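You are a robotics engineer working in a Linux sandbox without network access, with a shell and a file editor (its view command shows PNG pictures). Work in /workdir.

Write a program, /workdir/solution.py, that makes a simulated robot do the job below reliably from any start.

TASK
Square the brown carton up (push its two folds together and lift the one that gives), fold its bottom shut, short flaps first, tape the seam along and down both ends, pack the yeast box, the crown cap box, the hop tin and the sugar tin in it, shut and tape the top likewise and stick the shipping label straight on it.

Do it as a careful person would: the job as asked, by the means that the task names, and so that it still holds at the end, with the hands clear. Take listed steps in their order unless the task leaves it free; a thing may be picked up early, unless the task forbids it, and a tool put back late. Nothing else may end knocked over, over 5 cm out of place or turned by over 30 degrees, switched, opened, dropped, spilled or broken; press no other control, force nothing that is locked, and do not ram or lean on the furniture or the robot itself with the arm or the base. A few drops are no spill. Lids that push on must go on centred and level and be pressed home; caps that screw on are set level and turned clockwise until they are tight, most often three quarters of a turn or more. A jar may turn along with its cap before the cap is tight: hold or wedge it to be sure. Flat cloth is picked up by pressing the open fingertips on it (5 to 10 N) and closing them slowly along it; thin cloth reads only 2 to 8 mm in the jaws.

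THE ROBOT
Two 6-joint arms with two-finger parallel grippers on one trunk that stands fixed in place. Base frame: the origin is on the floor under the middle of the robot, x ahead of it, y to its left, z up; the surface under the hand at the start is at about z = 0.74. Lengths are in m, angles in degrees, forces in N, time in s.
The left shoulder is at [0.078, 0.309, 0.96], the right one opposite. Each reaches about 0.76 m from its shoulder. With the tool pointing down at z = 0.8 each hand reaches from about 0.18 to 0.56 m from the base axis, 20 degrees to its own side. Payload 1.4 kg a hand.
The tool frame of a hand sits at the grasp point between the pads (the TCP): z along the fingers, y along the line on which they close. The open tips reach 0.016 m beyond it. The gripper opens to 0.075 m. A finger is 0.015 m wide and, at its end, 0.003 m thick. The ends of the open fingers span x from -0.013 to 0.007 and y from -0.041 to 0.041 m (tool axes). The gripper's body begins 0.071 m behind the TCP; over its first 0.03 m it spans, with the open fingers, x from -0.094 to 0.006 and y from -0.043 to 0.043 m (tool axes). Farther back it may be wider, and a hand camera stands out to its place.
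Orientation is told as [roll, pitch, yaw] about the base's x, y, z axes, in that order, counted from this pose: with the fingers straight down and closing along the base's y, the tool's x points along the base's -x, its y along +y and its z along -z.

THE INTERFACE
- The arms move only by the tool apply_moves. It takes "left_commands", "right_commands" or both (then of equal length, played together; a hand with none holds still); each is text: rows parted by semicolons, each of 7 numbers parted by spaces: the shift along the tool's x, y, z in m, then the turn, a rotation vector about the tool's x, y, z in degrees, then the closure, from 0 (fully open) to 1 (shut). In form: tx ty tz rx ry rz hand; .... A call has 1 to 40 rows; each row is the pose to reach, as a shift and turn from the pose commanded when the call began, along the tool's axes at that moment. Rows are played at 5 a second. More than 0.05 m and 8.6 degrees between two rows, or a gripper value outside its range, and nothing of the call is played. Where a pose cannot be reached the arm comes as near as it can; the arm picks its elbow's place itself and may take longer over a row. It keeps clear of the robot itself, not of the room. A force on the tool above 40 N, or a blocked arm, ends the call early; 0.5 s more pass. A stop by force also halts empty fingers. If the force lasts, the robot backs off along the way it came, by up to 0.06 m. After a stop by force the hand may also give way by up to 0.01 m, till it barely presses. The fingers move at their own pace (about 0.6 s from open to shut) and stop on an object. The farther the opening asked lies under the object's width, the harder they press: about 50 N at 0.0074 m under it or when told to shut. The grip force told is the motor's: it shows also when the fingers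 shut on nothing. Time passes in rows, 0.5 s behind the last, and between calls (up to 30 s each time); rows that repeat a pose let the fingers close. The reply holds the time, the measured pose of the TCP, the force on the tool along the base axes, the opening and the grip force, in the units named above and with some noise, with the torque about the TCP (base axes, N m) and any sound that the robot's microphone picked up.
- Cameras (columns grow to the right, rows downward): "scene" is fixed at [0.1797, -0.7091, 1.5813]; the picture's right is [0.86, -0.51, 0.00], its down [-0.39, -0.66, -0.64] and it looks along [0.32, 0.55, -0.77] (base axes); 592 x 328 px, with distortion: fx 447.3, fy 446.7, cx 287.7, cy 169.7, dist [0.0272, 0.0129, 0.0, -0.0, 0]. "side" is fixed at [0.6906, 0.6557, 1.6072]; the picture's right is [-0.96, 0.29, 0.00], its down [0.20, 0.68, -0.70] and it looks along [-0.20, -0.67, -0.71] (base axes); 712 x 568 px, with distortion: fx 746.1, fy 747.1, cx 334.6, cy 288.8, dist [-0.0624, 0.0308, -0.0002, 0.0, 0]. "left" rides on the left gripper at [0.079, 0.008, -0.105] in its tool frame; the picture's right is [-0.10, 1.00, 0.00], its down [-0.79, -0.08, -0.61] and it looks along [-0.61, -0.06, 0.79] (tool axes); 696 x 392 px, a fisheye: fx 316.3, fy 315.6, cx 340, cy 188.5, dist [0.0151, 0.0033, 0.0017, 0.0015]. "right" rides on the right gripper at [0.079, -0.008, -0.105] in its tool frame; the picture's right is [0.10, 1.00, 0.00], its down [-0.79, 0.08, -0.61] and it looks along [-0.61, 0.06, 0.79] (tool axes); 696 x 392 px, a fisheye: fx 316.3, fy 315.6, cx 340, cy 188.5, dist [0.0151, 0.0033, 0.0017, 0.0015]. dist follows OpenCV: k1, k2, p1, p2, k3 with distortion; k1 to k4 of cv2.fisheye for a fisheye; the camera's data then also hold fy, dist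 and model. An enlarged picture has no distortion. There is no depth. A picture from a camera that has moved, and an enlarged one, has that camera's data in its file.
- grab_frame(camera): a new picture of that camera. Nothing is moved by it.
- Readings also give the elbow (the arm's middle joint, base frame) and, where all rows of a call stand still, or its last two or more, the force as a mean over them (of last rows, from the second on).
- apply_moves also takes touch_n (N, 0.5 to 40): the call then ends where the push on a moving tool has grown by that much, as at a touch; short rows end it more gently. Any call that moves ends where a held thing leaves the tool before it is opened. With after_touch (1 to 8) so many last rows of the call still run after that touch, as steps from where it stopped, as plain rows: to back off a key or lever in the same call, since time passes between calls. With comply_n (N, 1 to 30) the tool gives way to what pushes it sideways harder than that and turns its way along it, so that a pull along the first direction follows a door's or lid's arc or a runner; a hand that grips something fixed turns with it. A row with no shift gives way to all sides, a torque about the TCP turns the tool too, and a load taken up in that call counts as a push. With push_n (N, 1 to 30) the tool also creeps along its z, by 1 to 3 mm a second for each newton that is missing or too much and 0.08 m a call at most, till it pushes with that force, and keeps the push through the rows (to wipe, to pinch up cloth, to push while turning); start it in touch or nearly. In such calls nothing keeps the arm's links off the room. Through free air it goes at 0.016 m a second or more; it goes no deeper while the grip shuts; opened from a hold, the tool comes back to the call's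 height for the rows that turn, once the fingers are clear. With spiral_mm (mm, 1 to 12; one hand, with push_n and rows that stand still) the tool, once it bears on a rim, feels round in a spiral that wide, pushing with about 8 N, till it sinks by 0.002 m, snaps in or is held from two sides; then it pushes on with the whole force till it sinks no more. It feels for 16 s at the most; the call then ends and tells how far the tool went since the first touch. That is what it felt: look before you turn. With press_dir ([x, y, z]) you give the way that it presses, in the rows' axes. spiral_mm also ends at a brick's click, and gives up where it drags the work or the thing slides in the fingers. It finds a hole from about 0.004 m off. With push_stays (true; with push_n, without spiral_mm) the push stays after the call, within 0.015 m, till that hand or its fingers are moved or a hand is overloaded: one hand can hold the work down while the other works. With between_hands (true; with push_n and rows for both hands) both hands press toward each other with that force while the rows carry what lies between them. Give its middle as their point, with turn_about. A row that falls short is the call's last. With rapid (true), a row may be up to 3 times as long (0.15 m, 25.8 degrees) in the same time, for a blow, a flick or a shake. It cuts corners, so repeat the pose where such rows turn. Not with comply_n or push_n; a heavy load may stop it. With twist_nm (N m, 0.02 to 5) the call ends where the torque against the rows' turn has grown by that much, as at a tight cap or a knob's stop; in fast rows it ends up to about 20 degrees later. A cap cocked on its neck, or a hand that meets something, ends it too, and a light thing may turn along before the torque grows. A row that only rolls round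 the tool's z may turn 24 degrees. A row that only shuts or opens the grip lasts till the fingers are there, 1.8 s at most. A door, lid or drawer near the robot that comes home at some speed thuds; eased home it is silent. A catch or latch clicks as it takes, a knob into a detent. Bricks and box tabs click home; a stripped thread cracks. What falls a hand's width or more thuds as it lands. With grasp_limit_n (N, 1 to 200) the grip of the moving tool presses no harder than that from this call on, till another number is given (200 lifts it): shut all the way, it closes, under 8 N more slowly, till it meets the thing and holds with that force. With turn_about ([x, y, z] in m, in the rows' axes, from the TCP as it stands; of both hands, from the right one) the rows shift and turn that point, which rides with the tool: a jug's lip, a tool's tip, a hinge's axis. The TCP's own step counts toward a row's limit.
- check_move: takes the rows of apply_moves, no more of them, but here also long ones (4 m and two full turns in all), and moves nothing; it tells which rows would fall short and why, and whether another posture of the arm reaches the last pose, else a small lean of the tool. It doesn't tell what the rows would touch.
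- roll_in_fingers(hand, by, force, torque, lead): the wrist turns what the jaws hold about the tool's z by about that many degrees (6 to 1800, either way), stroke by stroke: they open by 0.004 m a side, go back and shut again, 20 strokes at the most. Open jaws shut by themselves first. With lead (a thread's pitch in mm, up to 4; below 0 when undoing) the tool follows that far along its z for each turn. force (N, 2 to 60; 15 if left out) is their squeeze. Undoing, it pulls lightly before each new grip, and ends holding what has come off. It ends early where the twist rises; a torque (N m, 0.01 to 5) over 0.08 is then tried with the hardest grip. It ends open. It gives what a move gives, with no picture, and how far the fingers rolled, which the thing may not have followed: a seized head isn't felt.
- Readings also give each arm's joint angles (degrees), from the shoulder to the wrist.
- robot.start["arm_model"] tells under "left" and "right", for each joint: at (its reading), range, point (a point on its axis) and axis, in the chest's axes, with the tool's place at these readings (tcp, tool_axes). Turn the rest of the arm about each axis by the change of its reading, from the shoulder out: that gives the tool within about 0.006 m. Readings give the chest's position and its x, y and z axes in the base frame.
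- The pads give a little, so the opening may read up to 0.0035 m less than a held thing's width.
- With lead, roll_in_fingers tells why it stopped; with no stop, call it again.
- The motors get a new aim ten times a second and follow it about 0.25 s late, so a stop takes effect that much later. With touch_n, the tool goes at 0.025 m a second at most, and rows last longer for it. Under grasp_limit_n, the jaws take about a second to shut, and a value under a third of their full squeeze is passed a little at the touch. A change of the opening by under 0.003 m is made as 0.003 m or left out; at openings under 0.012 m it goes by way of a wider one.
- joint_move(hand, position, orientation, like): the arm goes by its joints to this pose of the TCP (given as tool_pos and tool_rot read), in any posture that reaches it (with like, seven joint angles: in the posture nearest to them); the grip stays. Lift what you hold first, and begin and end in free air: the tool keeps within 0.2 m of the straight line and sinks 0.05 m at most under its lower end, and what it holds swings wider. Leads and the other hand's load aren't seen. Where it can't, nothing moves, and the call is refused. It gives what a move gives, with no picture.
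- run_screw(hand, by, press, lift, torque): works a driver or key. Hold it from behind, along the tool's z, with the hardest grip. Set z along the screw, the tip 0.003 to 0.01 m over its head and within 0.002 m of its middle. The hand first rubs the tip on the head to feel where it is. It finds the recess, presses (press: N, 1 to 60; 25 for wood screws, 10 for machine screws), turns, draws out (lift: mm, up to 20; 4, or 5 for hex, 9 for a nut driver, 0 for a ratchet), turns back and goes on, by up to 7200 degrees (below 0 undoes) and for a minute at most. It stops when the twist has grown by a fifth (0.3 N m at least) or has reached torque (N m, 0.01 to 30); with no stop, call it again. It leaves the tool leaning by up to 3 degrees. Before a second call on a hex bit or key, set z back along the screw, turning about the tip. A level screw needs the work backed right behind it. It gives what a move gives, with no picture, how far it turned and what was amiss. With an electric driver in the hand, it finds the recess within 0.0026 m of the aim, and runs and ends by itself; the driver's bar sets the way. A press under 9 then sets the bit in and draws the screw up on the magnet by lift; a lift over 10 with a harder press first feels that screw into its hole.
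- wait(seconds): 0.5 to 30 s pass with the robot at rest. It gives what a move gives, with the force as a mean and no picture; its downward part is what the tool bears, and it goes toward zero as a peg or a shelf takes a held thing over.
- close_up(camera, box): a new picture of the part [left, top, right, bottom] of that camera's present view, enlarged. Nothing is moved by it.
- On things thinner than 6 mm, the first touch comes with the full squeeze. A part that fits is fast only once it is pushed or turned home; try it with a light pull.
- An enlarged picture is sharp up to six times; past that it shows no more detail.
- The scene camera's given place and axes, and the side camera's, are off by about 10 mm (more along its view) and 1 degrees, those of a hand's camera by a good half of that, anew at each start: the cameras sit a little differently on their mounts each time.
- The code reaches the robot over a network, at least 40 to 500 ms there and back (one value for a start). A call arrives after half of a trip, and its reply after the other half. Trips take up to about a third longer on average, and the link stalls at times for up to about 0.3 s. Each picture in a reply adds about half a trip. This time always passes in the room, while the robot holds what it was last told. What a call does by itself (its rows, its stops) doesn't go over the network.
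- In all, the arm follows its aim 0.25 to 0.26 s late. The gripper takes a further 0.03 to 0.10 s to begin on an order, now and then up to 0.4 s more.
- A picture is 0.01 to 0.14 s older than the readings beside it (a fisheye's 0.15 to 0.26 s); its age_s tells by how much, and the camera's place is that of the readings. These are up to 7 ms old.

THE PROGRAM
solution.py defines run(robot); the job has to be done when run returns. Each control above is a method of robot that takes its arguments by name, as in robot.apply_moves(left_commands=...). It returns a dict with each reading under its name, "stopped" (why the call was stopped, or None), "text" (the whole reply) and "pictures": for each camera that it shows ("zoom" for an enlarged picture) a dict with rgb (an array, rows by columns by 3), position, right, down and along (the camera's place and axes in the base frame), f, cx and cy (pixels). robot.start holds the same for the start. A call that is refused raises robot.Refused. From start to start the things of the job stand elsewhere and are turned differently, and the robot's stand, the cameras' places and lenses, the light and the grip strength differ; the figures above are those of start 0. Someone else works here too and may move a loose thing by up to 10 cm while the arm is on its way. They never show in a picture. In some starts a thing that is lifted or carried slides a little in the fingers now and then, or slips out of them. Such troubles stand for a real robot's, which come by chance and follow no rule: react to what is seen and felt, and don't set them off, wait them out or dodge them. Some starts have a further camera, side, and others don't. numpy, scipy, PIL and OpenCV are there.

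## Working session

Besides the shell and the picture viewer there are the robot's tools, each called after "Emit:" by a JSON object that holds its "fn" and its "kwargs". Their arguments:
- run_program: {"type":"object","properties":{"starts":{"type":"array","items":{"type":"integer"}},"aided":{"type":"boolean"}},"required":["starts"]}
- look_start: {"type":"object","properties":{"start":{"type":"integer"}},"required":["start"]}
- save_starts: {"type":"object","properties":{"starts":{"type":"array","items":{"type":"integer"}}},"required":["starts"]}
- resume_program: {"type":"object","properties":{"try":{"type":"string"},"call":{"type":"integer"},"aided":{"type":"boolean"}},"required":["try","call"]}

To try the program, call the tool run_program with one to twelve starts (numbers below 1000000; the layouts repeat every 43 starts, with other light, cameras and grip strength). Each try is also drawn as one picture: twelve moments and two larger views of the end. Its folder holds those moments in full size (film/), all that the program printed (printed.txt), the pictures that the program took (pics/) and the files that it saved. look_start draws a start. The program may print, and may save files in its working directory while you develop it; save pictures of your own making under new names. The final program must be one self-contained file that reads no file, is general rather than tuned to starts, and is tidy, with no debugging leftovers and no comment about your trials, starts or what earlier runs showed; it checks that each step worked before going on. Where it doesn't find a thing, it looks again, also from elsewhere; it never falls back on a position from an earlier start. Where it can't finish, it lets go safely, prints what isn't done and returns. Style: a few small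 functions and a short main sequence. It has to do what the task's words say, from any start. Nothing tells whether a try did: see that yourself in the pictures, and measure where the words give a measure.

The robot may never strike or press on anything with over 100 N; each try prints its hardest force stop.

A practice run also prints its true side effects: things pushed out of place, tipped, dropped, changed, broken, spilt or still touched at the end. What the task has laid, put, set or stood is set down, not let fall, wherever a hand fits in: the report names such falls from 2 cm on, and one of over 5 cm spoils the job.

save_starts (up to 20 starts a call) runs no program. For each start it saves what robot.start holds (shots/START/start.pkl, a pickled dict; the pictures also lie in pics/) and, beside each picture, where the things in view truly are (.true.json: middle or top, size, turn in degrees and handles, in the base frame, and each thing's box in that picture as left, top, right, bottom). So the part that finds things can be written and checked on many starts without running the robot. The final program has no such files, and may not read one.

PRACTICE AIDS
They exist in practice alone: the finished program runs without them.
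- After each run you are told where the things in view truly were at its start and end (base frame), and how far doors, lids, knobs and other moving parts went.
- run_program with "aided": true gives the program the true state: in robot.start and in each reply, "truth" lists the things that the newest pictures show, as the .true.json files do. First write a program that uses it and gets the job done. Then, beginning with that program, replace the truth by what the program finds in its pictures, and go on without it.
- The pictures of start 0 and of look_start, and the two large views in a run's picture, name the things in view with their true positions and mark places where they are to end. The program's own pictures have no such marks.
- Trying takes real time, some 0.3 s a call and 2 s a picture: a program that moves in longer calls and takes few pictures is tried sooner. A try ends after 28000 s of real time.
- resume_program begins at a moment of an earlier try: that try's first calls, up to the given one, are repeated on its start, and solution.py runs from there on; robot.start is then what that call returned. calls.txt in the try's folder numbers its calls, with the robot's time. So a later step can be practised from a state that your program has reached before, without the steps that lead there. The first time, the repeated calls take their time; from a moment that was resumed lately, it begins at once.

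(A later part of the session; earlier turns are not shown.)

```bash
cd /workdir && cat src/b_vision.py
```

```text
'## Seeing'
def stated_pose(picture):
    u,_,v=np.linalg.svd(np.c_[picture['right'],picture['down'],picture['along']])
    return shift(*picture['position'])@axes(*(u@v).T)
def above(values,limit,soft=.02):
    """A soft test: 0 well under the limit, 1 well over it."""
    return np.clip((values-limit)/(2*soft)+.5,0,1)
def tones(picture):
    """The warmth, the greenness and the sum of the colours, for each pixel."""
    red,green,blue=cv2.split(cv2.GaussianBlur(picture['rgb'].astype(np.float32),(0,0),.7));total=red+green+blue+20
    return(red-blue)/total,(green-(red+blue)/2)/total,total
def colour_cast(picture):
    """How much too warm a camera shows things, by the blue table."""
    warm,_,total=tones(picture);warm=warm[total>150]
    return np.clip(np.median(warm[warm<np.percentile(warm,6)+.06])+.16,-.06,.06)
class View:
    """A picture with its camera."""
    def __init__(self,picture,cast,pose,arm=None,q=None):
        self.pose,self.arm,self.q=pose,arm,q;self.inks={}
        self.focal=np.array((picture['f'],picture.get('fy',picture['f'])));self.middle=np.array((picture['cx'],picture['cy']))
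        self.lens,self.fisheye=picture.get('dist',(0,0)),picture.get('model')=='fisheye'
        warm,green,total=tones(picture);warm-=cast*total/(total+20)
        exposure=np.median(np.append(total[(warm<-.08)&(total>150)],320))/.42
        self.tones=warm,green,total/np.float32(np.clip(exposure,550,1000))
    def project(self,points,pose=None):
        x,y,z=np.moveaxis(move(inv(self.pose if pose is None else pose),points),-1,0);k=self.lens
        if self.fisheye:
            r=np.hypot(x,y)+1e-12;t=np.arctan2(r,z);scale=t*np.polyval((*k[3::-1],1),t*t)/r
        else:
            z=np.maximum(z,1e-3);scale=np.polyval((k[1],k[0],1),np.minimum((x*x+y*y)/z**2,2))/z
        return np.stack((scale*x,scale*y),-1)*self.focal+self.middle
    def ink(self,colour):
        """How much each pixel looks like that material, from 0 to 1."""
        if colour not in self.inks: self.inks[colour]=np.float32(COLOURS[colour](*self.tones))
        return self.inks[colour]
    def pick(self,colour,pixels):
        u,v=np.float32(np.moveaxis(np.atleast_2d(pixels.reshape(len(pixels),-1,2)),-1,0))
        return cv2.remap(self.ink(colour),u,v,cv2.INTER_LINEAR).reshape(pixels.shape[:-1])
    def see(self,colour,points): return self.pick(colour,self.project(points))
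def white(warm,green,light): return above(.085,abs(warm-.02))*above(.05,abs(green))*above(light,.42,.08)
'# Materials by warmth, greenness and lightness.'
COLOURS={
    'warmth':lambda w,g,l:w,
    'table':lambda w,g,l:above(-.055,w,.035)*above(w,-.245)*above(.04,g),
    'card':lambda w,g,l:above(w,.075,.035)*above(g,-.045,.015)*above(.035,g,.01),
    'tape':lambda w,g,l:above(w,.245)*above(g,-.05,.015)*above(.03,g,.01),
    'red':lambda w,g,l:above(w,.1)*above(-.065,g),
    'green':lambda w,g,l:above(g,.06),
    'yellow':lambda w,g,l:above(w,.22)*above(g,.02,.01),
    'blue':lambda w,g,l:above(-.245,w),
    'paper':lambda w,g,l:white(w,g,l)*above(l,.6,.1),
    'grey':lambda w,g,l:above(.55,l,.1)*above(.08,abs(w))*above(.05,abs(g)),
    'gun':lambda w,g,l:above(w,.1,.04)*above(.03,g),
    'vivid':lambda w,g,l:above(w,.2,.05),
    'dull':lambda w,g,l:above(.2,w,.05),
    'room':lambda w,g,l:above(l,.16,.03)*np.maximum(above(.045,abs(w))*above(.04,abs(g)),above(w,0)*above(-.05,g,.01)),
    'thing':lambda w,g,l:np.maximum.reduce((white(w,g,l),above(-.245,w),above(g,.06),above(w,.1)))}
def blocks(*parts):
    """A shape made of blocks, each given as (pose, half sizes)."""
    return np.array([pose for pose,_ in parts]),np.array([half for _,half in parts])
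def drum(pose,radius,half_height,step=30): return [(pose@rz(a),(radius*(1+cos(step/2))/2,radius*sin(step/2),half_height)) for a in range(0,180,step)]
def on_shape(shape,which,where):
    poses,half=shape;return np.einsum('nij,nj->ni',poses[which,:3,:3],where*half[which])+poses[which,:3,3]
def depth(eye,points,shape):
    """For the ray from the eye through each point: where it meets the shape, as a share of the way to the point (inf: nowhere)."""
    poses,half=shape;start=np.einsum('mi,mij->mj',eye-poses[:,:3,3],poses[:,:3,:3]);way=np.einsum('ni,mij->nmj',points-eye,poses[:,:3,:3])+1e-12
    a,b=(-half-start)/way,(half-start)/way;enter=np.minimum(a,b).max(2)
    return np.where((enter<np.maximum(a,b).min(2))&(enter>0),enter,np.inf).min(1)
def outline(eye,shape,step=.006):
    """Points on the shape's outline as seen from the eye: their block, their place on it (in half sizes) and the way outward."""
    which,where,outward=[],[],[]
    for k,(pose,half) in enumerate(zip(*shape)):
        e=move(inv(pose),eye)
        for a,i,j in np.ndindex(3,2,2):
            corner=np.roll((0.,2*i-1,2*j-1),a);count=int(2*half[a]/step)
            if count and(corner*e>half).sum()==1:
                normal=unit(np.cross(np.eye(3)[a],corner*half-e));which+=[k]*count
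                where+=list(corner+np.outer((np.arange(count)+.5)*2/count-1,np.eye(3)[a]))
                outward+=[pose[:3,:3]@normal*np.sign(normal@(corner*half))]*count
    which,where=np.array(which),np.array(where);points=on_shape(shape,which,where)
    outward=np.array(outward)*np.linalg.norm(points-eye,axis=1)[:,None]
    free=np.all([np.isinf(depth(eye,points+angle*outward,shape)) for angle in(3e-4,.006,.012)],0)
    return which[free],where[free],outward[free]
class Edges:
    """Where a view shows a shape's outline: the steps from the `inner` material to an `outer` one within `reach` pixels."""
    def __init__(self,view,shape,inner,outer,reach):
        which,where,outward=outline(view.pose[:3,3],shape);points=on_shape(shape,which,where);pixels=view.project(points)
        normal=unit(view.project(points+1e-3*outward)-pixels);t=np.arange(-reach-4,reach+4.1,.5);rays=pixels[:,None]+t[:,None]*normal[:,None]
        inside,outside=view.pick(inner,rays),sum(view.pick(colour,rays) for colour in outer)
        before,after=(ndimage.uniform_filter1d(ink,5,axis=1) for ink in(inside,outside));strength=np.minimum(before[:,2:-14],after[:,14:-2])
        best=(strength-.15*abs(t[8:-8])/reach).argmax(1);rows=np.arange(len(best));found=strength[rows,best]>.6
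        window=(inside-outside)[rows[:,None],best[:,None]+np.arange(17)];offset=t[best+8]+.25*window.sum(1)
        self.doubts=np.sum(~found&((after[:,len(t)//2-6]>.6)&(after[:,len(t)//2+6]>.6)|(before[:,len(t)//2+6]>.6)))
        self.view,self.which,self.where,self.normal=view,which[found],where[found],normal[found];self.pixels=(pixels+offset[:,None]*normal)[found]
        self.slack=2+.0012*view.focal[0]/np.linalg.norm(points[found]-view.pose[:3,3],axis=1)
    def misses(self,shape,pose=None):
        return((self.view.project(on_shape(shape,self.which,self.where),pose)-self.pixels)*self.normal).sum(1)
def adjust(misses,x,mean,spread,scale,rounds=3):
    """Robust least squares for the values x, with a prior on each; gives them and how uncertain they are."""
    for _ in range(rounds):
        miss=misses(x);slope=np.array([misses(x+1e-4*step)-miss for step in np.diag(spread)]).T/1e-4
        weight=1/(1+(miss/scale)**2)/(2*scale)**2;cover=np.linalg.inv(slope.T*weight@slope+np.eye(len(x)))
        x=x-spread*(cover@(slope.T@(weight*miss)+(x-mean)/spread))
    return x,spread*np.sqrt(np.diag(cover))
def fit(views,model,guess,spread,inner,outer=('table',),reaches=(24,12,6,3)):
    """Fit the values of a model to its outline in the views: the values, how uncertain each is, and the share of the outline that agrees."""
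    x=mean=np.array(guess,float)
    for reach in reaches:
        shape=model(x);edges=[Edges(view,shape,inner,outer,reach) for view in views]
        def misses(x):
            shape=model(x);return np.concatenate([e.misses(shape) for e in edges])
        x,unsure=adjust(misses,x,mean,np.array(spread,float),reach/3)
    close=abs(misses(x))<np.concatenate([e.slack for e in edges])
    return x,unsure,close.sum()/(len(close)+sum(e.doubts for e in edges)+8)
def grid(xs,ys,headings):
    return np.array(np.meshgrid(xs,ys,headings,indexing='ij')).reshape(3,-1).T
def spread_over(places,points):
    """Points given in a thing's frame on the table, for each of its places (x, y, heading)."""
    (x,y,a),(u,v,z)=places.T[:,:,None],np.asarray(points,float).T
    return np.stack(np.broadcast_arrays(x+u*cos(a)-v*sin(a),y+u*sin(a)+v*cos(a),z+TABLE),-1)
def likeness(views,places,marks):
    """How well each place (x, y, heading) suits a thing. A mark is (material, points in the thing's frame that show it)."""
    scores=[]
    for part in np.array_split(places,len(places)//4000+1):
        points=[spread_over(part,points) for _,points in marks]
        scores.append(np.mean([np.prod([view.see(mark[0],p).mean(1) for mark,p in zip(marks,points)],0)**.5 for view in views],0))
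    return np.concatenate(scores)
def likeliest(views,places,marks,count=6):
    """A few distinct places that suit a thing best."""
    scores=likeness(views,places,marks);found=[]
    while len(found)<count and scores.max()>0:
        found.append(places[scores.argmax()]);scores[np.all(abs(places-found[-1])<(.025,.025,25),1)]=0
    return found
def ring(half_x,half_y,z,count=4):
    """Points round a rectangle."""
    t=np.arange(count)*2/count-1
    return [(k*half_x*u,k*half_y*v,z) for k in(1,-1) for u,v in(*zip(t,[-1]*count),*zip([1]*count,t))]
Table=namedtuple('Table','near far left')
def table_edges(views):
    """The near and the far x of the free table top ahead of the robot, and the y of its left edge."""
    xs,ys=np.arange(.12,.9,.005),np.arange(-.05,.7,.005);points=spread_over(grid(xs,ys,0),[(0,0,0)]).reshape(len(xs),len(ys),3)
    blue,card,other=(np.sum([view.see(colour,points) for view in views],0) for colour in('table','card','room'));ahead=ys<.25
    near=xs[np.argmax(blue[:,ahead].sum(1)>other[:,ahead].sum(1))];taken=np.mean((other>blue+card)[:,ahead],1)
    band=(xs>near+.03)&(xs<near+.3);beyond=(blue[band].sum(0)<other[band].sum(0))&(ys>.3)
    return Table(near,xs[np.cumsum((.4-taken)*(xs>near+.3)).argmax()],min(ys[beyond],default=ys[-1]))

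'## The things'
class Thing:
    """Something on the table. Its values are x, y, heading and whatever else its shape depends on."""
    inner,outer,reaches,spread,period='thing',('table',),(12,6,3),(.01,.01,12),360
    values=grip=None
    @property
    def frame(self): return spot(*self.values[:3])
    def find(self,views,table=None):
        """Measure it in the views; if it is not where it was, search near by or, if it is given, the whole table. Tells how well it was seen, 0 if not."""
        def measure(guess):
            values,unsure,agree=fit(views,self.shape,guess,self.spread,self.inner,self.outer,self.reaches)
            agree*=unsure[:2].max()<.004 and unsure[2]<3
            return agree*likeness(views,values[None,:3],self.marks())[0],agree,values
        known=self.values is not None;found=[measure(self.values)] if known else []
        if not known or found[0][1]<.7 or found[0][0]<.03:
            near=np.arange(-.14,.141,.01);places=self.zone(table) if table else self.values[:3]+grid(near,near,self.turns)
            found+=[measure(np.r_[place,self.rest()]) for place in likeliest(views,places,self.marks())]
        score,agree,values=max(found,key=lambda f:f[0],default=(0,0,None))
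        if agree<.35 or score<.015: return 0
        self.values=values;return agree
    def rest(self): return ()
class Good(Thing):
    """A box or, if its sides are equal, a tin."""
    released=False
    def __init__(self,name,colour,half):
        self.name,self.colour,self.half,self.tin=name,colour,half,half[0]==half[1]
        self.turns=[0] if self.tin else np.arange(-80,90,20);self.spread=(.01,.01,.01 if self.tin else 15);self.period=180
    def zone(self,table): return grid(np.arange(table.near+.01,table.far+.06,.012),np.arange(-.3,table.left,.012),self.turns)
    def shape(self,values):
        middle=spot(*values)@shift(z=self.half[2])
        return blocks(*drum(middle,*self.half[1:])) if self.tin else blocks((middle,self.half))
    def marks(self):
        x,y,z=self.half;k=.7 if self.tin else .85
        return(self.colour,ring(k*x,k*y,z,2)+ring(k*x,k*y,2*z,2)),('thing',[(u*x,0,2*z) for u in(-.6,-.3,0,.3,.6)]),('table',ring(x+.015,y+.015,0,2))
class Gun(Thing):
    """The tape gun, lying on its side. Its origin is the middle of the roller, z the roller's axis; the handle lies along -x."""
    name,inner,reaches,spread,turns='tape gun','gun',(14,7,3),(.02,.02,10),np.arange(-30,31,10)
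    LYING,ROLL,WEIGHT,MIDDLE=shift(z=.029),shift(-.104,.056),4.,(-.11,.04,0)
    home=None
    def zone(self,table): return grid(np.arange(table.near+.05,table.far+.1,.015),np.arange(-.75,-.2,.015),np.arange(-40,110,10))
    def shape(self,values):
        frame=spot(*values)@self.LYING;return blocks((frame@shift(-.2315,.029),(.0625,.011,.015)),*drum(frame@self.ROLL@rz(-values[2]),.053,.024))
    def marks(self):
        roll=[(-.104+.044*cos(a),.056+.044*sin(a),.053) for a in range(0,360,45)]
        return('red',[(u,.029,.044) for u in np.linspace(-.28,-.18,6)]+[(-.104,.056,.055)]*3),('tape',roll)
class Label(Thing):
    """The label on its feeder; x points away from its free end."""
    name,inner,outer,turns='label','paper',('grey','table'),np.arange(-30,31,10)
    HEIGHT,HALF=.075,(.057,.038,.0002)
    def zone(self,table): return grid(np.arange(table.near+.1,table.far+.1,.012),np.arange(-.6,-.1,.012),np.arange(-50,51,10))
    def shape(self,values): return blocks((spot(*values)@shift(z=self.HEIGHT),self.HALF))
    def feeder(self): return blocks((self.frame@shift(.027,0,self.HEIGHT/2),(.06,.06,self.HEIGHT/2)),(self.frame@shift(z=self.HEIGHT/2),(*self.HALF[:2],self.HEIGHT/2)))
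    def marks(self):
        rim=[(u,v,self.HEIGHT) for u in(-.015,.02,.055) for v in(-.048,.048)]+[(.07,v,self.HEIGHT) for v in(-.03,0,.03)]
        return('paper',ring(.048,.03,self.HEIGHT,3)),('grey',rim),*[('table',ring(.12,.1,0,3))]*2
FLAP,SHORT_HINGE,LONG_HINGE=.0855,.0468,.0507
'# How the carton rests: the pose of its middle (x along the long walls, z toward the flaps being worked on) over its place on the table.'
FLAT=shift(z=.007)@axes((0,1,0),(0,0,1),(1,0,0))
BOTTOM_UP,TOP_DOWN,ON_END,UPRIGHT=shift(z=.136),shift(z=.136)@ry(180),shift(z=.124)@ry(-90),shift(z=.053)
class Carton(Thing):
    """Its further values are the angle between its walls and the folds of the flaps being worked on, in the order -y, +x, +y, -x.

    A flap seen edge-on is measured badly, so the values keep the folds as they were made, and `folds` holds them as last seen."""
    name,inner,outer,reaches,turns='carton','card',('table','room'),(28,14,7,3),np.arange(-30,31,7.5)
    stance,other_flaps,turning=FLAT,0,False
    @property
    def spread(self): return(.02,.02,8,*[.01]*5) if self.stance is FLAT else(.02,.02,8,8,12,12,12,12)
    @property
    def height(self): return self.stance[2,3]+LONG_HINGE+.002
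    def rest(self): return(2,0,0,0,0) if self.values is None else self.values[3:]
    @property
    def top(self): return self.frame@shift(z=self.height)
    def zone(self,table=None):
        headings=np.arange(-45,46,7.5) if self.stance is FLAT else np.arange(-90,90,12)+self.values[2]
        return grid(np.arange(.25,.65,.02),np.arange(-.45,.35,.02),headings)
    def find(self,views,table=None):
        """As for any thing; but while it is being stood up or turned over, it may have come to rest in another stance."""
        stance,values=self.stance,self.values;found=[(super().find(views,table),self.stance,self.values)]
        if found[0][0]<.55:
            for other,guess in self.other_stances(stance,values):
                self.stance,self.values=other,guess;found.append((super().find(views,table)-.1,other,self.values))
        agree,self.stance,self.values=max(found,key=lambda f:f[0])
        self.folds,self.values=self.values[4:],np.r_[self.values[:4],values[4:]];return agree
    def other_stances(self,stance,values):
        if stance is BOTTOM_UP and values[3]>160: return [(FLAT,np.r_[values[:2],0,2,0,0,0,0])]
        return [(other,values) for other in(TOP_DOWN,ON_END,UPRIGHT) if other is not stance and self.turning]
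    def slant(self,shear):
        """The middle of the long wall on the +y side."""
        return .085*np.array((-cos(shear),sin(shear),0))
    def walls(self,values):
        """The frames in the middle of the four walls; y points inward."""
        frame,shear=spot(*values[:3])@self.stance,values[3];slant=self.slant(shear)
        return [frame@shift(*middle)@rz(facing)@shift(y=-.002) for middle,facing in((-slant,0),((.12,0,0),180-shear),(slant,180),((-.12,0,0),-shear))]
    def shape(self,values):
        parts=[]
        for wall,flap,(length,height) in zip(self.walls(values),values[4:],((.12,LONG_HINGE),(.085,SHORT_HINGE))*2):
            parts.append((wall,(length,.002,height)))
            parts+=[(wall@shift(z=k*height)@rx(-k*fold)@shift(z=k*FLAP/2),(length-.004,.002,FLAP/2)) for k,fold in((1,flap),(-1,self.other_flaps))]
        return blocks(*parts)
    def marks(self):
        poses,half=shape=self.shape(np.r_[0,0,0,self.rest()]);which=np.repeat(np.arange(12),2)
        card=on_shape(shape,which,np.tile(((.7,0,.6),(-.7,0,-.6)),(12,1)))-(0,0,TABLE)
        return('card',card),('table',ring(*abs(card[:,:2]).max(0)+.055,0))
    def hinge(self,i):
        """The frame on the hinge of flap i: it folds toward y."""
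        return self.walls(self.values)[i]@shift(z=SHORT_HINGE if i%2 else LONG_HINGE)

'## Calibration'
FINGERTIPS=np.array(((.005,-.039,.016),(.005,.039,.016)))
def fingertips(views):
    """The pixels of the open fingertips: the tops of what stays dark in all these views of a hand's camera."""
    colour=np.max([np.hypot(w,g)*(l>.1)+(l>.55) for w,g,l in(view.tones for view in views)],0);found=[]
    for u,v in np.int32(views[0].project(FINGERTIPS,views[0].arm.mount)):
        window=colour[v-50:v+80,u-60:u+60];parts=ndimage.label(ndimage.binary_opening(window<.08+np.percentile(window,5)/2))[0]
        need(parts[-1].any(),'the fingertips were not seen');y,x=np.nonzero(parts==np.bincount(parts[-1])[1:].argmax()+1);top=y<y.min()+4
        found.append((x[top].mean()+u-60,y[top].mean()+v-51.7))
    return np.array(found)
def calibrate(body,views,carton):
    """Find what the readings miss, and where the flat carton lies, from views of it; gives the share of its outline that agrees."""
    stated=stated_pose(body.robot.start['pictures']['scene']);own={arm:[view for view in views if view.arm is arm] for arm in body.arms}
    tips={arm:fingertips(own[arm]) for arm in body.arms};place=likeliest(views,carton.zone(),carton.marks(),1)
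    need(place,'the carton was not found')
    x=mean=np.r_[place[0],ERROR_MEAN,ERROR_MEAN,np.zeros(6)];spread=np.r_[.03,.03,8,ERROR_SPREAD,ERROR_SPREAD,.01,.01,.02,[DEG]*3]
    def assume(x):
        body.left.correct(x[3:21]);body.right.correct(x[21:39]);body.scene=stated@nudge(x[39:])
        for view in views: view.pose=view.arm.camera(view.q) if view.arm else body.scene
        carton.values=np.r_[x[:3],carton.rest()];return carton.shape(carton.values)
    def misses(x):
        shape=assume(x);fingers=[own[arm][0].project(FINGERTIPS,arm.mount@nudge(arm.errors[6:12]))-tips[arm] for arm in body.arms]
        return np.concatenate([e.misses(shape) for e in edges]+[np.ravel(fingers)]*10)
    for reach in(45,30,15,8,4):
        shape=assume(x);edges=[Edges(view,shape,'card',('table',),reach) for view in views]
        x=adjust(misses,x,mean,spread,reach/3)[0]
    shape=assume(x);close=sum(np.sum(abs(e.misses(shape))<2) for e in edges)
    return close/(sum(len(e.which)+e.doubts for e in edges)+10)
```

```bash
cd /workdir && cat src/a_core.py src/c_survey.py src/d_goods.py
```

```text
"""Square up a carton, tape its bottom, pack it, tape its top and label it, with two arms."""
import re
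import time
from collections import namedtuple
from itertools import product
import cv2
import numpy as np
from scipy import ndimage
from scipy.optimize import lsq_linear
from scipy.spatial.transform import Rotation

class Trouble(Exception):
    """A step did not come out as it should."""
def need(condition,what):
    if not condition: raise Trouble(what)

'## Poses'
TABLE=.74
DEG=np.pi/180
DOWN=np.diag((-1.,1.,-1.,1.))
def shift(x=0.,y=0.,z=0.):
    M=np.eye(4);M[:3,3]=x,y,z;return M
def turn(vector):
    """The turn by a rotation vector (radians)."""
    M=np.eye(4);M[:3,:3]=cv2.Rodrigues(np.asarray(vector,float))[0];return M
def rx(degrees): return turn((degrees*DEG,0,0))
def ry(degrees): return turn((0,degrees*DEG,0))
def rz(degrees): return turn((0,0,degrees*DEG))
def rotvec(M): return Rotation.from_matrix(M[:3,:3]).as_rotvec()
def axes(x,y,z):
    M=np.eye(4);M[:3,:3]=np.array((x,y,z),float).T;return M
def inv(M): return np.linalg.inv(M)
def nudge(d): return shift(*d[:3])@turn(d[3:6])
def move(M,points): return np.asarray(points,float)@M[:3,:3].T+M[:3,3]
def unit(v): return np.asarray(v,float)/np.linalg.norm(v,axis=-1,keepdims=True)
def cos(degrees): return np.cos(np.multiply(degrees,DEG))
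def sin(degrees): return np.sin(np.multiply(degrees,DEG))
def wrap(degrees,period=360): return (degrees+period/2)%period-period/2
def spot(x,y,heading=0.):
    """A frame on the table."""
    return shift(x,y,TABLE)@rz(heading)
def heading(M): return np.arctan2(M[1,0],M[0,0])/DEG
def placed(point,M):
    """The axes of M, at another point."""
    return shift(*(point-M[:3,3]))@M
def raised(M,z): return shift(z=z)@M
def between(A,B,t): return placed(A[:3,3]+t*(B[:3,3]-A[:3,3]),A@turn(t*rotvec(inv(A)@B)))
def apart(A,B): return np.array((np.linalg.norm(A[:3,3]-B[:3,3]),np.linalg.norm(rotvec(inv(A)@B))/DEG))
def tip(point,M,at=(0,0,.016)):
    """The tool pose with the axes of M that has its point `at` (the fingertips) on `point`."""
    return placed(point-M[:3,:3]@at,M)
def leaning(lean_x,lean_y,yaw=0):
    """Tool axes for a hand that stands off its tips by these angles along x and y; the jaws close along y, turned by yaw."""
    z=-unit((np.tan(lean_x*DEG),np.tan(lean_y*DEG),1));x=unit(np.cross(rz(yaw)[:3,1],z))
    return axes(x,np.cross(z,x),z)

'## The arms'
LIMITS=DEG*np.array(((-148,173),(-88,118),(2,175),(-88,88),(2,178),(-118,118)))
'# With the elbow straighter than this, its friction reads as a great force.'
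STRETCHED=33
UPPER,FORE,CRANK,WRIST,HAND=.264,.2523,.2404,.074,np.array((.044,0,.1664))
SERVO=1/np.array((80,80,80,12,12,12))
FLEX=DEG*np.array((.07,.07,.07,.35,.35,.35))
'# What the readings miss: six joint offsets, the place and turn of the camera on its mount, and of the arm on its stand.'
ERROR_MEAN=np.r_[DEG*np.array((0,.3,.1,0,0,0)),np.zeros(6),0,0,-.002,0,-1.1*DEG,0]
ERROR_SPREAD=np.r_[DEG*np.array((.2,.4,.4,2.5,2,4.5)),.003,.005,.009,[.6*DEG]*3,.011,.007,.003,[.35*DEG]*3]
def shoulder(side): return np.array((.06,.3*side,.96))
def chain(side,q):
    """The tool's pose at the joint angles q, and a point and an axis for each joint."""
    base=turn((0,0,-side*q[0]));out,across,up=base[:3,:3].T;points=[shoulder(side),shoulder(side)+.02*out]
    for length,a in((UPPER,q[1]),(FORE,q[1]+q[2]-CRANK),(WRIST,q[1:4].sum())): points.append(points[-1]+length*(np.sin(a)*out+np.cos(a)*up))
    M=base@turn((0,q[1:4].sum()-np.pi,0))@DOWN@turn((side*(np.pi/2-q[4]),0,0));fifth=-side*M[:3,0];M=M@turn((0,0,-side*q[5]))
    return placed(points[4]+M[:3,:3]@HAND,M),np.array(points+points[4:]),np.array((-side*up,across,across,across,fifth,-side*M[:3,2]))
def solve(side,M):
    """The joint angles for a tool pose, whatever the joints' limits."""
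    x,y,z=M[:3,:3].T;w=M[:3,3]-M[:3,:3]@HAND-shoulder(side);bearing=np.arctan2(w[1],w[0]);c,s=np.cos(bearing),np.sin(bearing)
    pitch=np.arctan2(-z[2],z[0]*c+z[1]*s);r=np.hypot(w[0],w[1])-.02-WRIST*np.cos(pitch);h=w[2]+WRIST*np.sin(pitch)
    bend=np.arccos(np.clip((r*r+h*h-UPPER**2-FORE**2)/(2*UPPER*FORE),-1,1))
    second=np.arctan2(r,h)-np.arctan2(FORE*np.sin(bend),UPPER+FORE*np.cos(bend));x0=-np.array((np.sin(pitch)*c,np.sin(pitch)*s,np.cos(pitch)))
    return np.array((-side*bearing,second,bend+CRANK,wrap(pitch-second-bend-CRANK+np.pi/2,2*np.pi),np.arccos(np.clip(side*(z[0]*s-z[1]*c),-1,1)),side*np.arctan2(x0@y,x0@x)))
def sag(side,q):
    """How far the joints give under the arm's own weight."""
    M,P,A=chain(side,q);masses=np.array(((P[1]+P[2])/2,(P[2]+P[3])/2,P[4]+.22*M[:3,2]))
    weight=np.array(((0,0,0),(12,12,5),(0,12,5),(0,0,5),(0,0,5),(0,0,5)));lever=weight@masses-weight.sum(1)[:,None]*P
    return FLEX*(lever[:,0]*A[:,1]-lever[:,1]*A[:,0])
class Arm:
    """One arm. Its poses are true ones; `order` turns them into poses as the robot reads them. After a stop its aim is `astray`, known only roughly."""
    astray=False
    def __init__(self,name,side,start):
        self.name,self.side,self.closure=name,side,0.
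        self.read(start);self.sent=self.reading;self.mount=inv(self.reading)@stated_pose(start['pictures'][name]);self.correct(ERROR_MEAN)
    def read(self,reply):
        turned=Rotation.from_euler('xyz',reply[self.name+'_tool_rot'],degrees=True)
        self.reading=shift(*reply[self.name+'_tool_pos'])@turn(turned.as_rotvec())@DOWN
        self.q=DEG*np.delete(reply[self.name+'_joint angles'],2);self.gap=reply[self.name+'_finger_gap']
    def correct(self,errors):
        self.errors=errors;self.base=shift(*shoulder(self.side))@nudge(errors[12:])@shift(*-shoulder(self.side))
    def true(self,q): return self.base@chain(self.side,q+self.errors[:6]+sag(self.side,q))[0]
    def camera(self,q): return self.true(q)@self.mount@nudge(self.errors[6:12])
    @property
    def pose(self): return self.true(self.q)
    @property
    def aim(self): return self.true(solve(self.side,self.sent))
    def ease(self,*poses,wrist=12):
        """By how many degrees the tightest joint stays within its range at these poses; the wrist should stay that far from its end."""
        q=np.array([solve(self.side,inv(self.base)@M) for M in poses])-self.errors[:6]
        low=np.maximum(LIMITS[:,0],DEG*np.array((-90,-90,STRETCHED+2,-90,wrist,-120)))
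        return min((q-low).min(),(np.minimum(LIMITS[:,1],168*DEG)-q).min())/DEG
    def joints(self,M):
        """The motors' angles for the pose M; at a joint's limit the hand keeps its place and turns a little."""
        M=inv(self.base)@M;q=solve(self.side,M);slack=self.errors[:6]+sag(self.side,q);q=q-slack
        low,high=LIMITS[:,0]+2*DEG,LIMITS[:,1]-2*DEG;low[2]=STRETCHED*DEG
        for _ in range(12):
            q=np.clip(q,low,high);now,P,A=chain(self.side,q+slack);miss=np.r_[M[:3,3]-now[:3,3],.04*rotvec(M@inv(now))]
            if miss@miss<1e-8: break
            step=lsq_linear(np.c_[np.cross(A,now[:3,3]-P),.04*A].T,miss,(np.maximum(low-q,-.2),np.minimum(high-q,.2)),'bvls').x;q=q+step
            if abs(step).max()<.002: break
        return np.clip(q,low,high)
    def order(self,M): return chain(self.side,self.joints(M))[0]
    def within(self,M):
        """The pose M (as read), or the nearest one that the joints allow."""
        q=solve(self.side,M)
        return M if np.all((q>LIMITS[:,0]+DEG)&(q<LIMITS[:,1]-DEG)) else self.order(self.true(q))
    def loaded(self,M,force,at=None,*more):
        """The pose to aim at so that the soft arm stands at M while it exerts forces at points (the fingertips if none is given)."""
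        q=self.joints(M);_,P,A=chain(self.side,q);loads=[(force,move(M,(0,0,.012)) if at is None else at),*more]
        return self.true(q+(SERVO+FLEX)*sum(np.cross(A,point-P)@np.asarray(f,float) for f,point in loads))
    def waypoints(self,way):
        """A way as a list of (pose as read, closure)."""
        points=[(self.sent,self.closure)]
        for point in way:
            M,closure=point if isinstance(point,tuple) else (point,None)
            points.append((points[-1][0] if M is None else self.order(M),points[-1][1] if closure is None else closure))
        return points[1:]
    def line(self,A,B):
        """Poses (as read) along the straight way from A to B; wide turns go the way that the joints allow."""
        if apart(A,B)[1]<50: return [A,B]
        a,b=solve(self.side,A),solve(self.side,B)
        return [A,*(placed(between(A,B,t)[:3,3],chain(self.side,a+t*(b-a))[0]) for t in np.arange(1,8)/8),B]
def along(line,t):
    i=min(int(t*(len(line)-1)),len(line)-2);return between(line[i],line[i+1],t*(len(line)-1)-i)
def paced(lines,speed,spin):
    """Rows along each arm's line, equally many for all, and none longer than a row may be."""
    seconds=max((apart(A,B)*(len(line)-1)/(speed,spin)).max() for line in lines.values() for A,B in zip(line,line[1:]))
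    count=max(1,int(np.ceil(5*seconds-.01)))
    for _ in range(4):
        rows={arm:[arm.within(along(line,(k+1)/count)) for k in range(count)] for arm,line in lines.items()}
        excess=max((apart(A,B)/(.049,8.5)).max() for arm,way in rows.items() for A,B in zip([lines[arm][0],*way],way))
        if excess<=1: break
        count=int(count*excess)+1
    return rows
class Body:
    """The robot's two arms and its cameras."""
    def __init__(self,robot):
        self.robot=robot;self.arms=self.left,self.right=Arm('left',1,robot.start),Arm('right',-1,robot.start)
        self.scene=stated_pose(robot.start['pictures']['scene']);self.heard=[]
        self.casts={name:colour_cast(picture) for name,picture in robot.start['pictures'].items()}
    def grip(self,arm,limit=200):
        """Shut a hand; gives the width of what it holds."""
        self.go({arm:(None,1)},hold=2 if limit==200 else 5,grasp_limit_n=limit);return arm.gap
    def note(self,reply):
        for arm in self.arms: arm.read(reply)
        self.heard+=re.findall(r'\w+',' '.join(re.findall(r'heard: (.*)',reply['text'])))
        return reply
    def wait(self,seconds): self.note(self.robot.wait(seconds=seconds))
    def play(self,tracks,**options):
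        """Send rows of (pose as read, closure) for one arm or both; tells how many were played. A stop is trouble."""
        for arm,rows in tracks.items():
            steps=[(inv(arm.sent)@M,closure) for M,closure in rows]
            options[arm.name+'_commands']=';'.join(' '.join('%.5f'%v for v in(*D[:3,3],*rotvec(D)/DEG,c)) for D,c in steps)
        reply=self.note(self.robot.apply_moves(**options));last=re.search(r'(?:stopped in|the arm can:) row (\d+)',reply['text'])
        played=int(last[1]) if last else len(steps)
        for arm,rows in tracks.items(): arm.sent,arm.closure=rows[played-1]
        for arm in self.arms:
            short=re.search(arm.name+r' hand out of reach.*?short by ([\d.]+) m and ([\d.]+)',reply['text'])
            if short: arm.sent=placed((arm.reading if float(short[1])>.004 else arm.sent)[:3,3],arm.reading if float(short[2])>2 else arm.sent)
            if reply['stopped']: arm.sent=arm.reading
            arm.astray|=bool(short or reply['stopped'])
        need(not reply['stopped'],reply['stopped']);return played
    def jump(self,arm,M):
        """Move through free air by the joints, which also puts the arm's aim right."""
        M=arm.order(M);turned=Rotation.from_rotvec(rotvec(M@DOWN)).as_euler('xyz',degrees=True)
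        self.note(self.robot.joint_move(hand=arm.name,position=M[:3,3].tolist(),orientation=turned.tolist()));arm.sent,arm.astray=M,False
    def go(self,ways,speed=.22,spin=40,hold=0,**options):
        """Move arms through waypoints, in step. A waypoint is a pose or (pose, closure); None stands for no change."""
        ways={arm:way if isinstance(way,list) else [way] for arm,way in ways.items()};count=max(map(len,ways.values()))
        ways={arm:arm.waypoints(way+way[-1:]*(count-len(way))+[None]*hold) for arm,way in ways.items()}
        while any(ways.values()):
            tracks={arm:[(arm.sent,arm.closure)] for arm in ways}
            for points in zip(*ways.values()):
                rows=paced({arm:arm.line(tracks[arm][-1][0],M) for arm,(M,_) in zip(ways,points)},speed,spin)
                for arm,(_,closure) in zip(ways,points): tracks[arm]+=[(M,closure) for M in rows[arm]]
            played=self.play({arm:rows[1:41] for arm,rows in tracks.items()},**options);ways={arm:rows[1+played:] for arm,rows in tracks.items()}
    def look(self,*cameras):
        """New pictures from the named cameras (all, if none is named), placed where they truly are."""
        views=[]
        '# The pictures lag behind the readings, so the arms first come to rest.'
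        time.sleep(.4)
        for name in cameras or('left','right','scene'):
            picture=self.robot.grab_frame(camera=name)['pictures'][name];arm={'left':self.left,'right':self.right}.get(name)
            q=arm and solve(arm.side,stated_pose(picture)@inv(arm.mount));views.append(View(picture,self.casts[name],arm.camera(q) if arm else self.scene,arm,q))
        return views
'## Looking round'
'# Places (x, y, z) and turns (roll, pitch, yaw) of the left hand; the right hand mirrors them.'
SURVEY=((.27,.3,1.,0,-8,0),(.4,.3,.97,0,-10,0),(.36,.16,.89,-10,5,-25),(.33,.27,.89,-30,5,10),(.34,.28,.9,-15,-45,-75),(.31,.4,.9,20,-45,-60),(.27,.21,.9,35,-45,-45),(.27,.15,1.05,10,-15,-75))
WATCH=(.29,.26,1.07,20,-35,-75)
OVERLOOK=((.27,.3,1.02,0,-12,0),(.38,.36,1.,0,-18,15),(.36,.24,1.06,0,-28,-25),WATCH)
'# Points on the outside of an open hand, in its own frame.'
HAND_POINTS=[(x,k*y,z) for k in(1,-1) for x,y,z in((.007,.041,.016),(-.013,.041,.016),(.007,.047,-.02),(-.05,.047,-.025),(.006,.05,-.07),(-.094,.05,-.065),(.06,.015,-.095),(.1,.02,-.095),(.1,.02,-.13),(-.094,.04,-.17),(.005,.04,-.17))]
def mirrored(arm,x,y,z,roll,pitch,yaw): return shift(x,arm.side*y,z)@rz(arm.side*yaw)@ry(pitch)@rx(arm.side*roll)@DOWN
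def distance(points,shape):
    """How far the nearest of the points is from the shape."""
    poses,half=shape;off=abs(np.einsum('nmi,mij->nmj',np.asarray(points)[:,None]-poses[:,:3,3],poses[:,:3,:3]))-half
    return(np.linalg.norm(np.maximum(off,0),axis=2)+np.minimum(off.max(2),0)).min()
def joined(*shapes): return tuple(np.concatenate(part) for part in zip(*shapes))
class Job(Body):
    """The robot, and what it knows of the things on the table."""
    def __init__(self,robot):
        super().__init__(robot);self.carton,self.gun,self.label=Carton(),Gun(),Label();self.table=None
        self.goods=[Good('yeast box','blue',(.0425,.025,.015)),Good('crown cap box','red',(.04,.026,.02)),Good('hop tin','green',(.027,.027,.02)),Good('sugar tin','yellow',(.025,.025,.019))]
        self.loose=[self.carton,self.gun,self.label,*self.goods]
    def bench(self,x,y,heading=0):
        """A working place, shifted to suit the table's near and left edges."""
        return spot(x+np.clip(self.table.near-.29,-.03,.045),y+np.interp(self.table.left,(.38,.51,.56),(-.06,-.017,.008)),heading)
    def middle(self,x,y,heading=0):
        """A working place for which the arms have little reach to spare."""
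        return spot(x+np.clip(self.table.near-.29,-.025,.01),y,heading)
    def clutter(self,*but):
        """The robot's stand, the back of the table and all that lies on it, as one shape."""
        fixed=blocks((shift(self.table.far,0,TABLE)@ry(20)@shift(.1,0,.15),(.1,1,.15)),(shift(0,0,TABLE),(.178,1,.117)))
        return joined(fixed,*[thing.feeder() if thing is self.label else thing.shape(thing.values) for thing in self.loose if thing not in but])
    def stayed(self,thing,*cameras):
        """Look at a thing again, with the named cameras first, and measure it; tells whether it is still about where it was."""
        was=thing.frame;need(thing.find(self.look(*cameras)) or thing.find(self.look()),f'the {thing.name} was not found again')
        return all(apart(was,thing.frame)<(.012,6))
    def hover(self,thing,ways,*cameras):
        """Take the hands to a thing, and follow it if it has been moved in the meantime."""
        for _ in range(4):
            self.go(ways(),hold=1)
            if self.stayed(thing,*cameras): return
        raise Trouble(f'the {thing.name} does not stay in its place')
    def watch(self,*arms):
        """Stand hands aside, with their cameras on the carton."""
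        ways={arm:[mirrored(arm,*WATCH),(None,0)] for arm in arms or self.arms}
        if any(apart(arm.aim,way[0])[0]>.01 or arm.closure for arm,way in ways.items()): self.go(ways,hold=1)
        for arm,way in ways.items():
            if arm.astray: self.jump(arm,way[0])
    def inspect(self):
        """Stand both hands aside and measure the carton."""
        self.watch();self.stayed(self.carton);return self.carton
def look_round(job,postures):
    views=[]
    for posture in postures:
        job.go({arm:(mirrored(arm,*posture),0) for arm in job.arms},hold=1);views+=job.look('left','right')
    return views+job.look('scene')
def find_all(job,views):
    """Find all loose things, each in the views of the hand on its side; gives those that were not seen."""
    far={thing:job.right if thing in job.goods else None if thing is job.carton else job.left for thing in job.loose}
    return [thing for thing in job.loose if not thing.find([view for view in views if not view.arm or view.arm is not far[thing]],job.table)]
def survey(job):
    """Look round with both hands, calibrate on the flat carton and find everything."""
    views=look_round(job,SURVEY);need(calibrate(job,views,job.carton)>.8,'the carton was not seen clearly')
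    job.table=table_edges([view for view in views if view.arm])
    missing=find_all(job,views) and find_all(job,views+look_round(job,OVERLOOK))
    need(not missing,'not found: '+', '.join(thing.name for thing in missing))
'## The goods'
'# Where each good goes in the carton: across the seam, and up. The tins stand on the boxes, clear of the short flaps.'
SLOTS={'yeast box':(.033,.007),'crown cap box':(-.033,.007),'hop tin':(.033,.037),'sugar tin':(-.033,.047)}
UPRIGHT_GRIP=[(0,0)]
ANY_GRIP=[(pitch,roll) for pitch in(0,-15,15,-30,30,-45) for roll in(0,-10,10,-20,20)]
def over(arm,M,z=.88):
    """The way to a pose, up over the things on the table and down again."""
    now=arm.aim;return [raised(now,max(0,z-now[2,3])),raised(M,max(0,z-M[2,3])),M]
def roominess(arm,clutter,M,lift=.07):
    """How comfortably an open hand can come down to M: over 0 if its joints and the things round it allow that."""
    ease=arm.ease(M,raised(M,lift))-1;points=move(M,HAND_POINTS)
    return ease/1000 if ease<0 else min(ease/1000,.012,distance(points,clutter)-.001,3*(points[:,2].min()-TABLE))
def grip_on(good,yaw,pitch=0,roll=0):
    """A pose of the hand in the good's frame."""
    return tip((0,0,2*good.half[2]-.021+.04*abs(sin(roll))/2),rz(yaw)@ry(pitch)@rx(roll)@DOWN,(-.003,0,.016))
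def best_grip(job,good,leans):
    """The angles of the most comfortable grip on a good; None if there is none."""
    clutter=job.clutter(good);grips=[(yaw,*lean) for yaw in range(0,360,15 if good.tin else 180) for lean in leans]
    room={grip:roominess(job.left,clutter,good.frame@grip_on(good,*grip)) for grip in grips}
    return max((grip for grip in grips if room[grip]>0),key=lambda grip:room[grip]-(abs(grip[1])+4*abs(grip[2]))/6000,default=None)
def rake(job,good):
    """Draw a good that is out of reach nearer: one fingertip lies on its top, as far in as it can, and the other hangs before it."""
    arm=job.left;clutter=job.clutter(good);height=2*good.half[2];top=move(good.frame,(0,0,height));back=shoulder(1)-top;bearing=np.arctan2(back[1],back[0])/DEG
    def way(degrees): return np.array((cos(degrees),sin(degrees),0))
    def pads():
        for off,lean,k in product(np.arange(0,.04,.003),(45,50,55,60),(1,-1)):
            gap=(height-.006)/sin(lean);M=tip(top+off*way(bearing),rz(bearing)@ry(lean)@rz(90*k)@DOWN,(-.003,k*gap/2,.016))
            if arm.ease(M,raised(M,.03))>1 and distance(move(M,[(x,-k*gap/2,.016) for x in(-.01,.005)]),good.shape(good.values))>.005: yield M,gap
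    M,gap=next(pads(),(None,0));need(gap and np.linalg.norm(back)>.5,f'there is no way to grip the {good.name}');log('rake',gap,mm(move(inv(good.frame),M[:3,3])),M[:3,2])
    pull=max((.1*way(bearing+aside) for aside in(0,-25,25,-50,50)),key=lambda d:min(.05,distance([top+t*d-(0,0,height) for t in(.5,1)],clutter)))
    job.go({arm:[(pose,1-gap/.075) for pose in over(arm,raised(M,.03))]},hold=1)
    if not job.stayed(good,'left'): return
    job.go({arm:[M,*[arm.loaded(shift(*t*pull)@M,(0,0,-3)) for t in(0,.5,1)]]},speed=.05);snap('raked',at=top+pull,rad=.12)
    job.go({arm:raised(arm.pose,.08)},hold=1);good.values[:2]+=pull[:2];job.stayed(good,'left')
def take(job,good,leans):
    """Grip a good with the left hand, drawing it nearer first if need be."""
    arm=job.left
    for _ in range(6):
        angles=best_grip(job,good,leans);log('grip',good.name,angles)
        if angles is None: rake(job,good);continue
        grip=grip_on(good,*angles);job.go({arm:[(M,0) for M in over(arm,good.frame@raised(grip,.07))]},hold=1)
        if not job.stayed(good,'left'): continue
        job.go({arm:good.frame@grip},speed=.1,hold=1)
        if abs(job.grip(arm,20)-2*good.half[1])<.006: good.grip=placed(grip[:3,3],grip_on(good,*angles[:2]));return
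        job.go({arm:[(None,0),None,raised(arm.aim,.07)]},grasp_limit_n=200)
    raise Trouble(f'the {good.name} could not be gripped')
def set_down(job,good,place):
    """Carry the good in the left hand to a place (x, y, heading) on the table."""
    arm=job.left;M=spot(*place)@good.grip
    job.go({arm:over(arm,raised(M,.02),np.clip(arm.aim[2,3],TABLE+.085,1))});job.go({arm:M},speed=.08,hold=1);need(arm.gap>.03,f'the {good.name} slipped')
    good.grip,good.values=None,place;job.go({arm:[(None,0),None,raised(M,.07)]},hold=1,grasp_limit_n=200);job.stayed(good,'left')
def in_store(job,good,place):
    """Whether a good at that place is clear of the work on the carton, and well on the table."""
    x,y,_=move(spot(*place),ring(*good.half[:2],0,1) if not good.tin else ring(.023,.023,0,1)).T
    return job.bench(0,.26)[1,3]<y.min() and y.max()<job.table.left-.012 and x.min()>job.table.near+.005
def store(job,good):
    """Set a good aside, where the left hand can later take it from straight above."""
    take(job,good,ANY_GRIP);clutter=job.clutter(good)
    def suits(place):
        roomy=in_store(job,good,place) and distance(move(spot(*place),ring(*good.half[:2],.005)),clutter)>.026
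        return roomy and min(roominess(job.left,clutter,spot(*place)@G) for G in(good.grip,grip_on(good,0)))>.004
    places=grid(np.arange(max(.28,job.table.near+.035),.6,.015),job.table.left-np.arange(.035,.3,.015),np.arange(0,360,30))
    place=next(filter(suits,sorted(places,key=lambda p:p[0]+1.5*abs(p[1]-.46))),None)
    need(place is not None,f'there is no room for the {good.name}');set_down(job,good,place)
def clear_bench(job):
    """Set aside the goods that lie in the way or far off; on a narrow table, set all of them close together."""
    job.watch(job.right);narrow=(job.table.left-job.bench(0,.26)[1,3])*(.6-job.table.near)<.06
    for good in sorted(job.goods,key=lambda good:np.linalg.norm(good.values[:2]-shoulder(1)[:2])):
        if narrow or not in_store(job,good,good.values) or best_grip(job,good,UPRIGHT_GRIP) is None: store(job,good)
```

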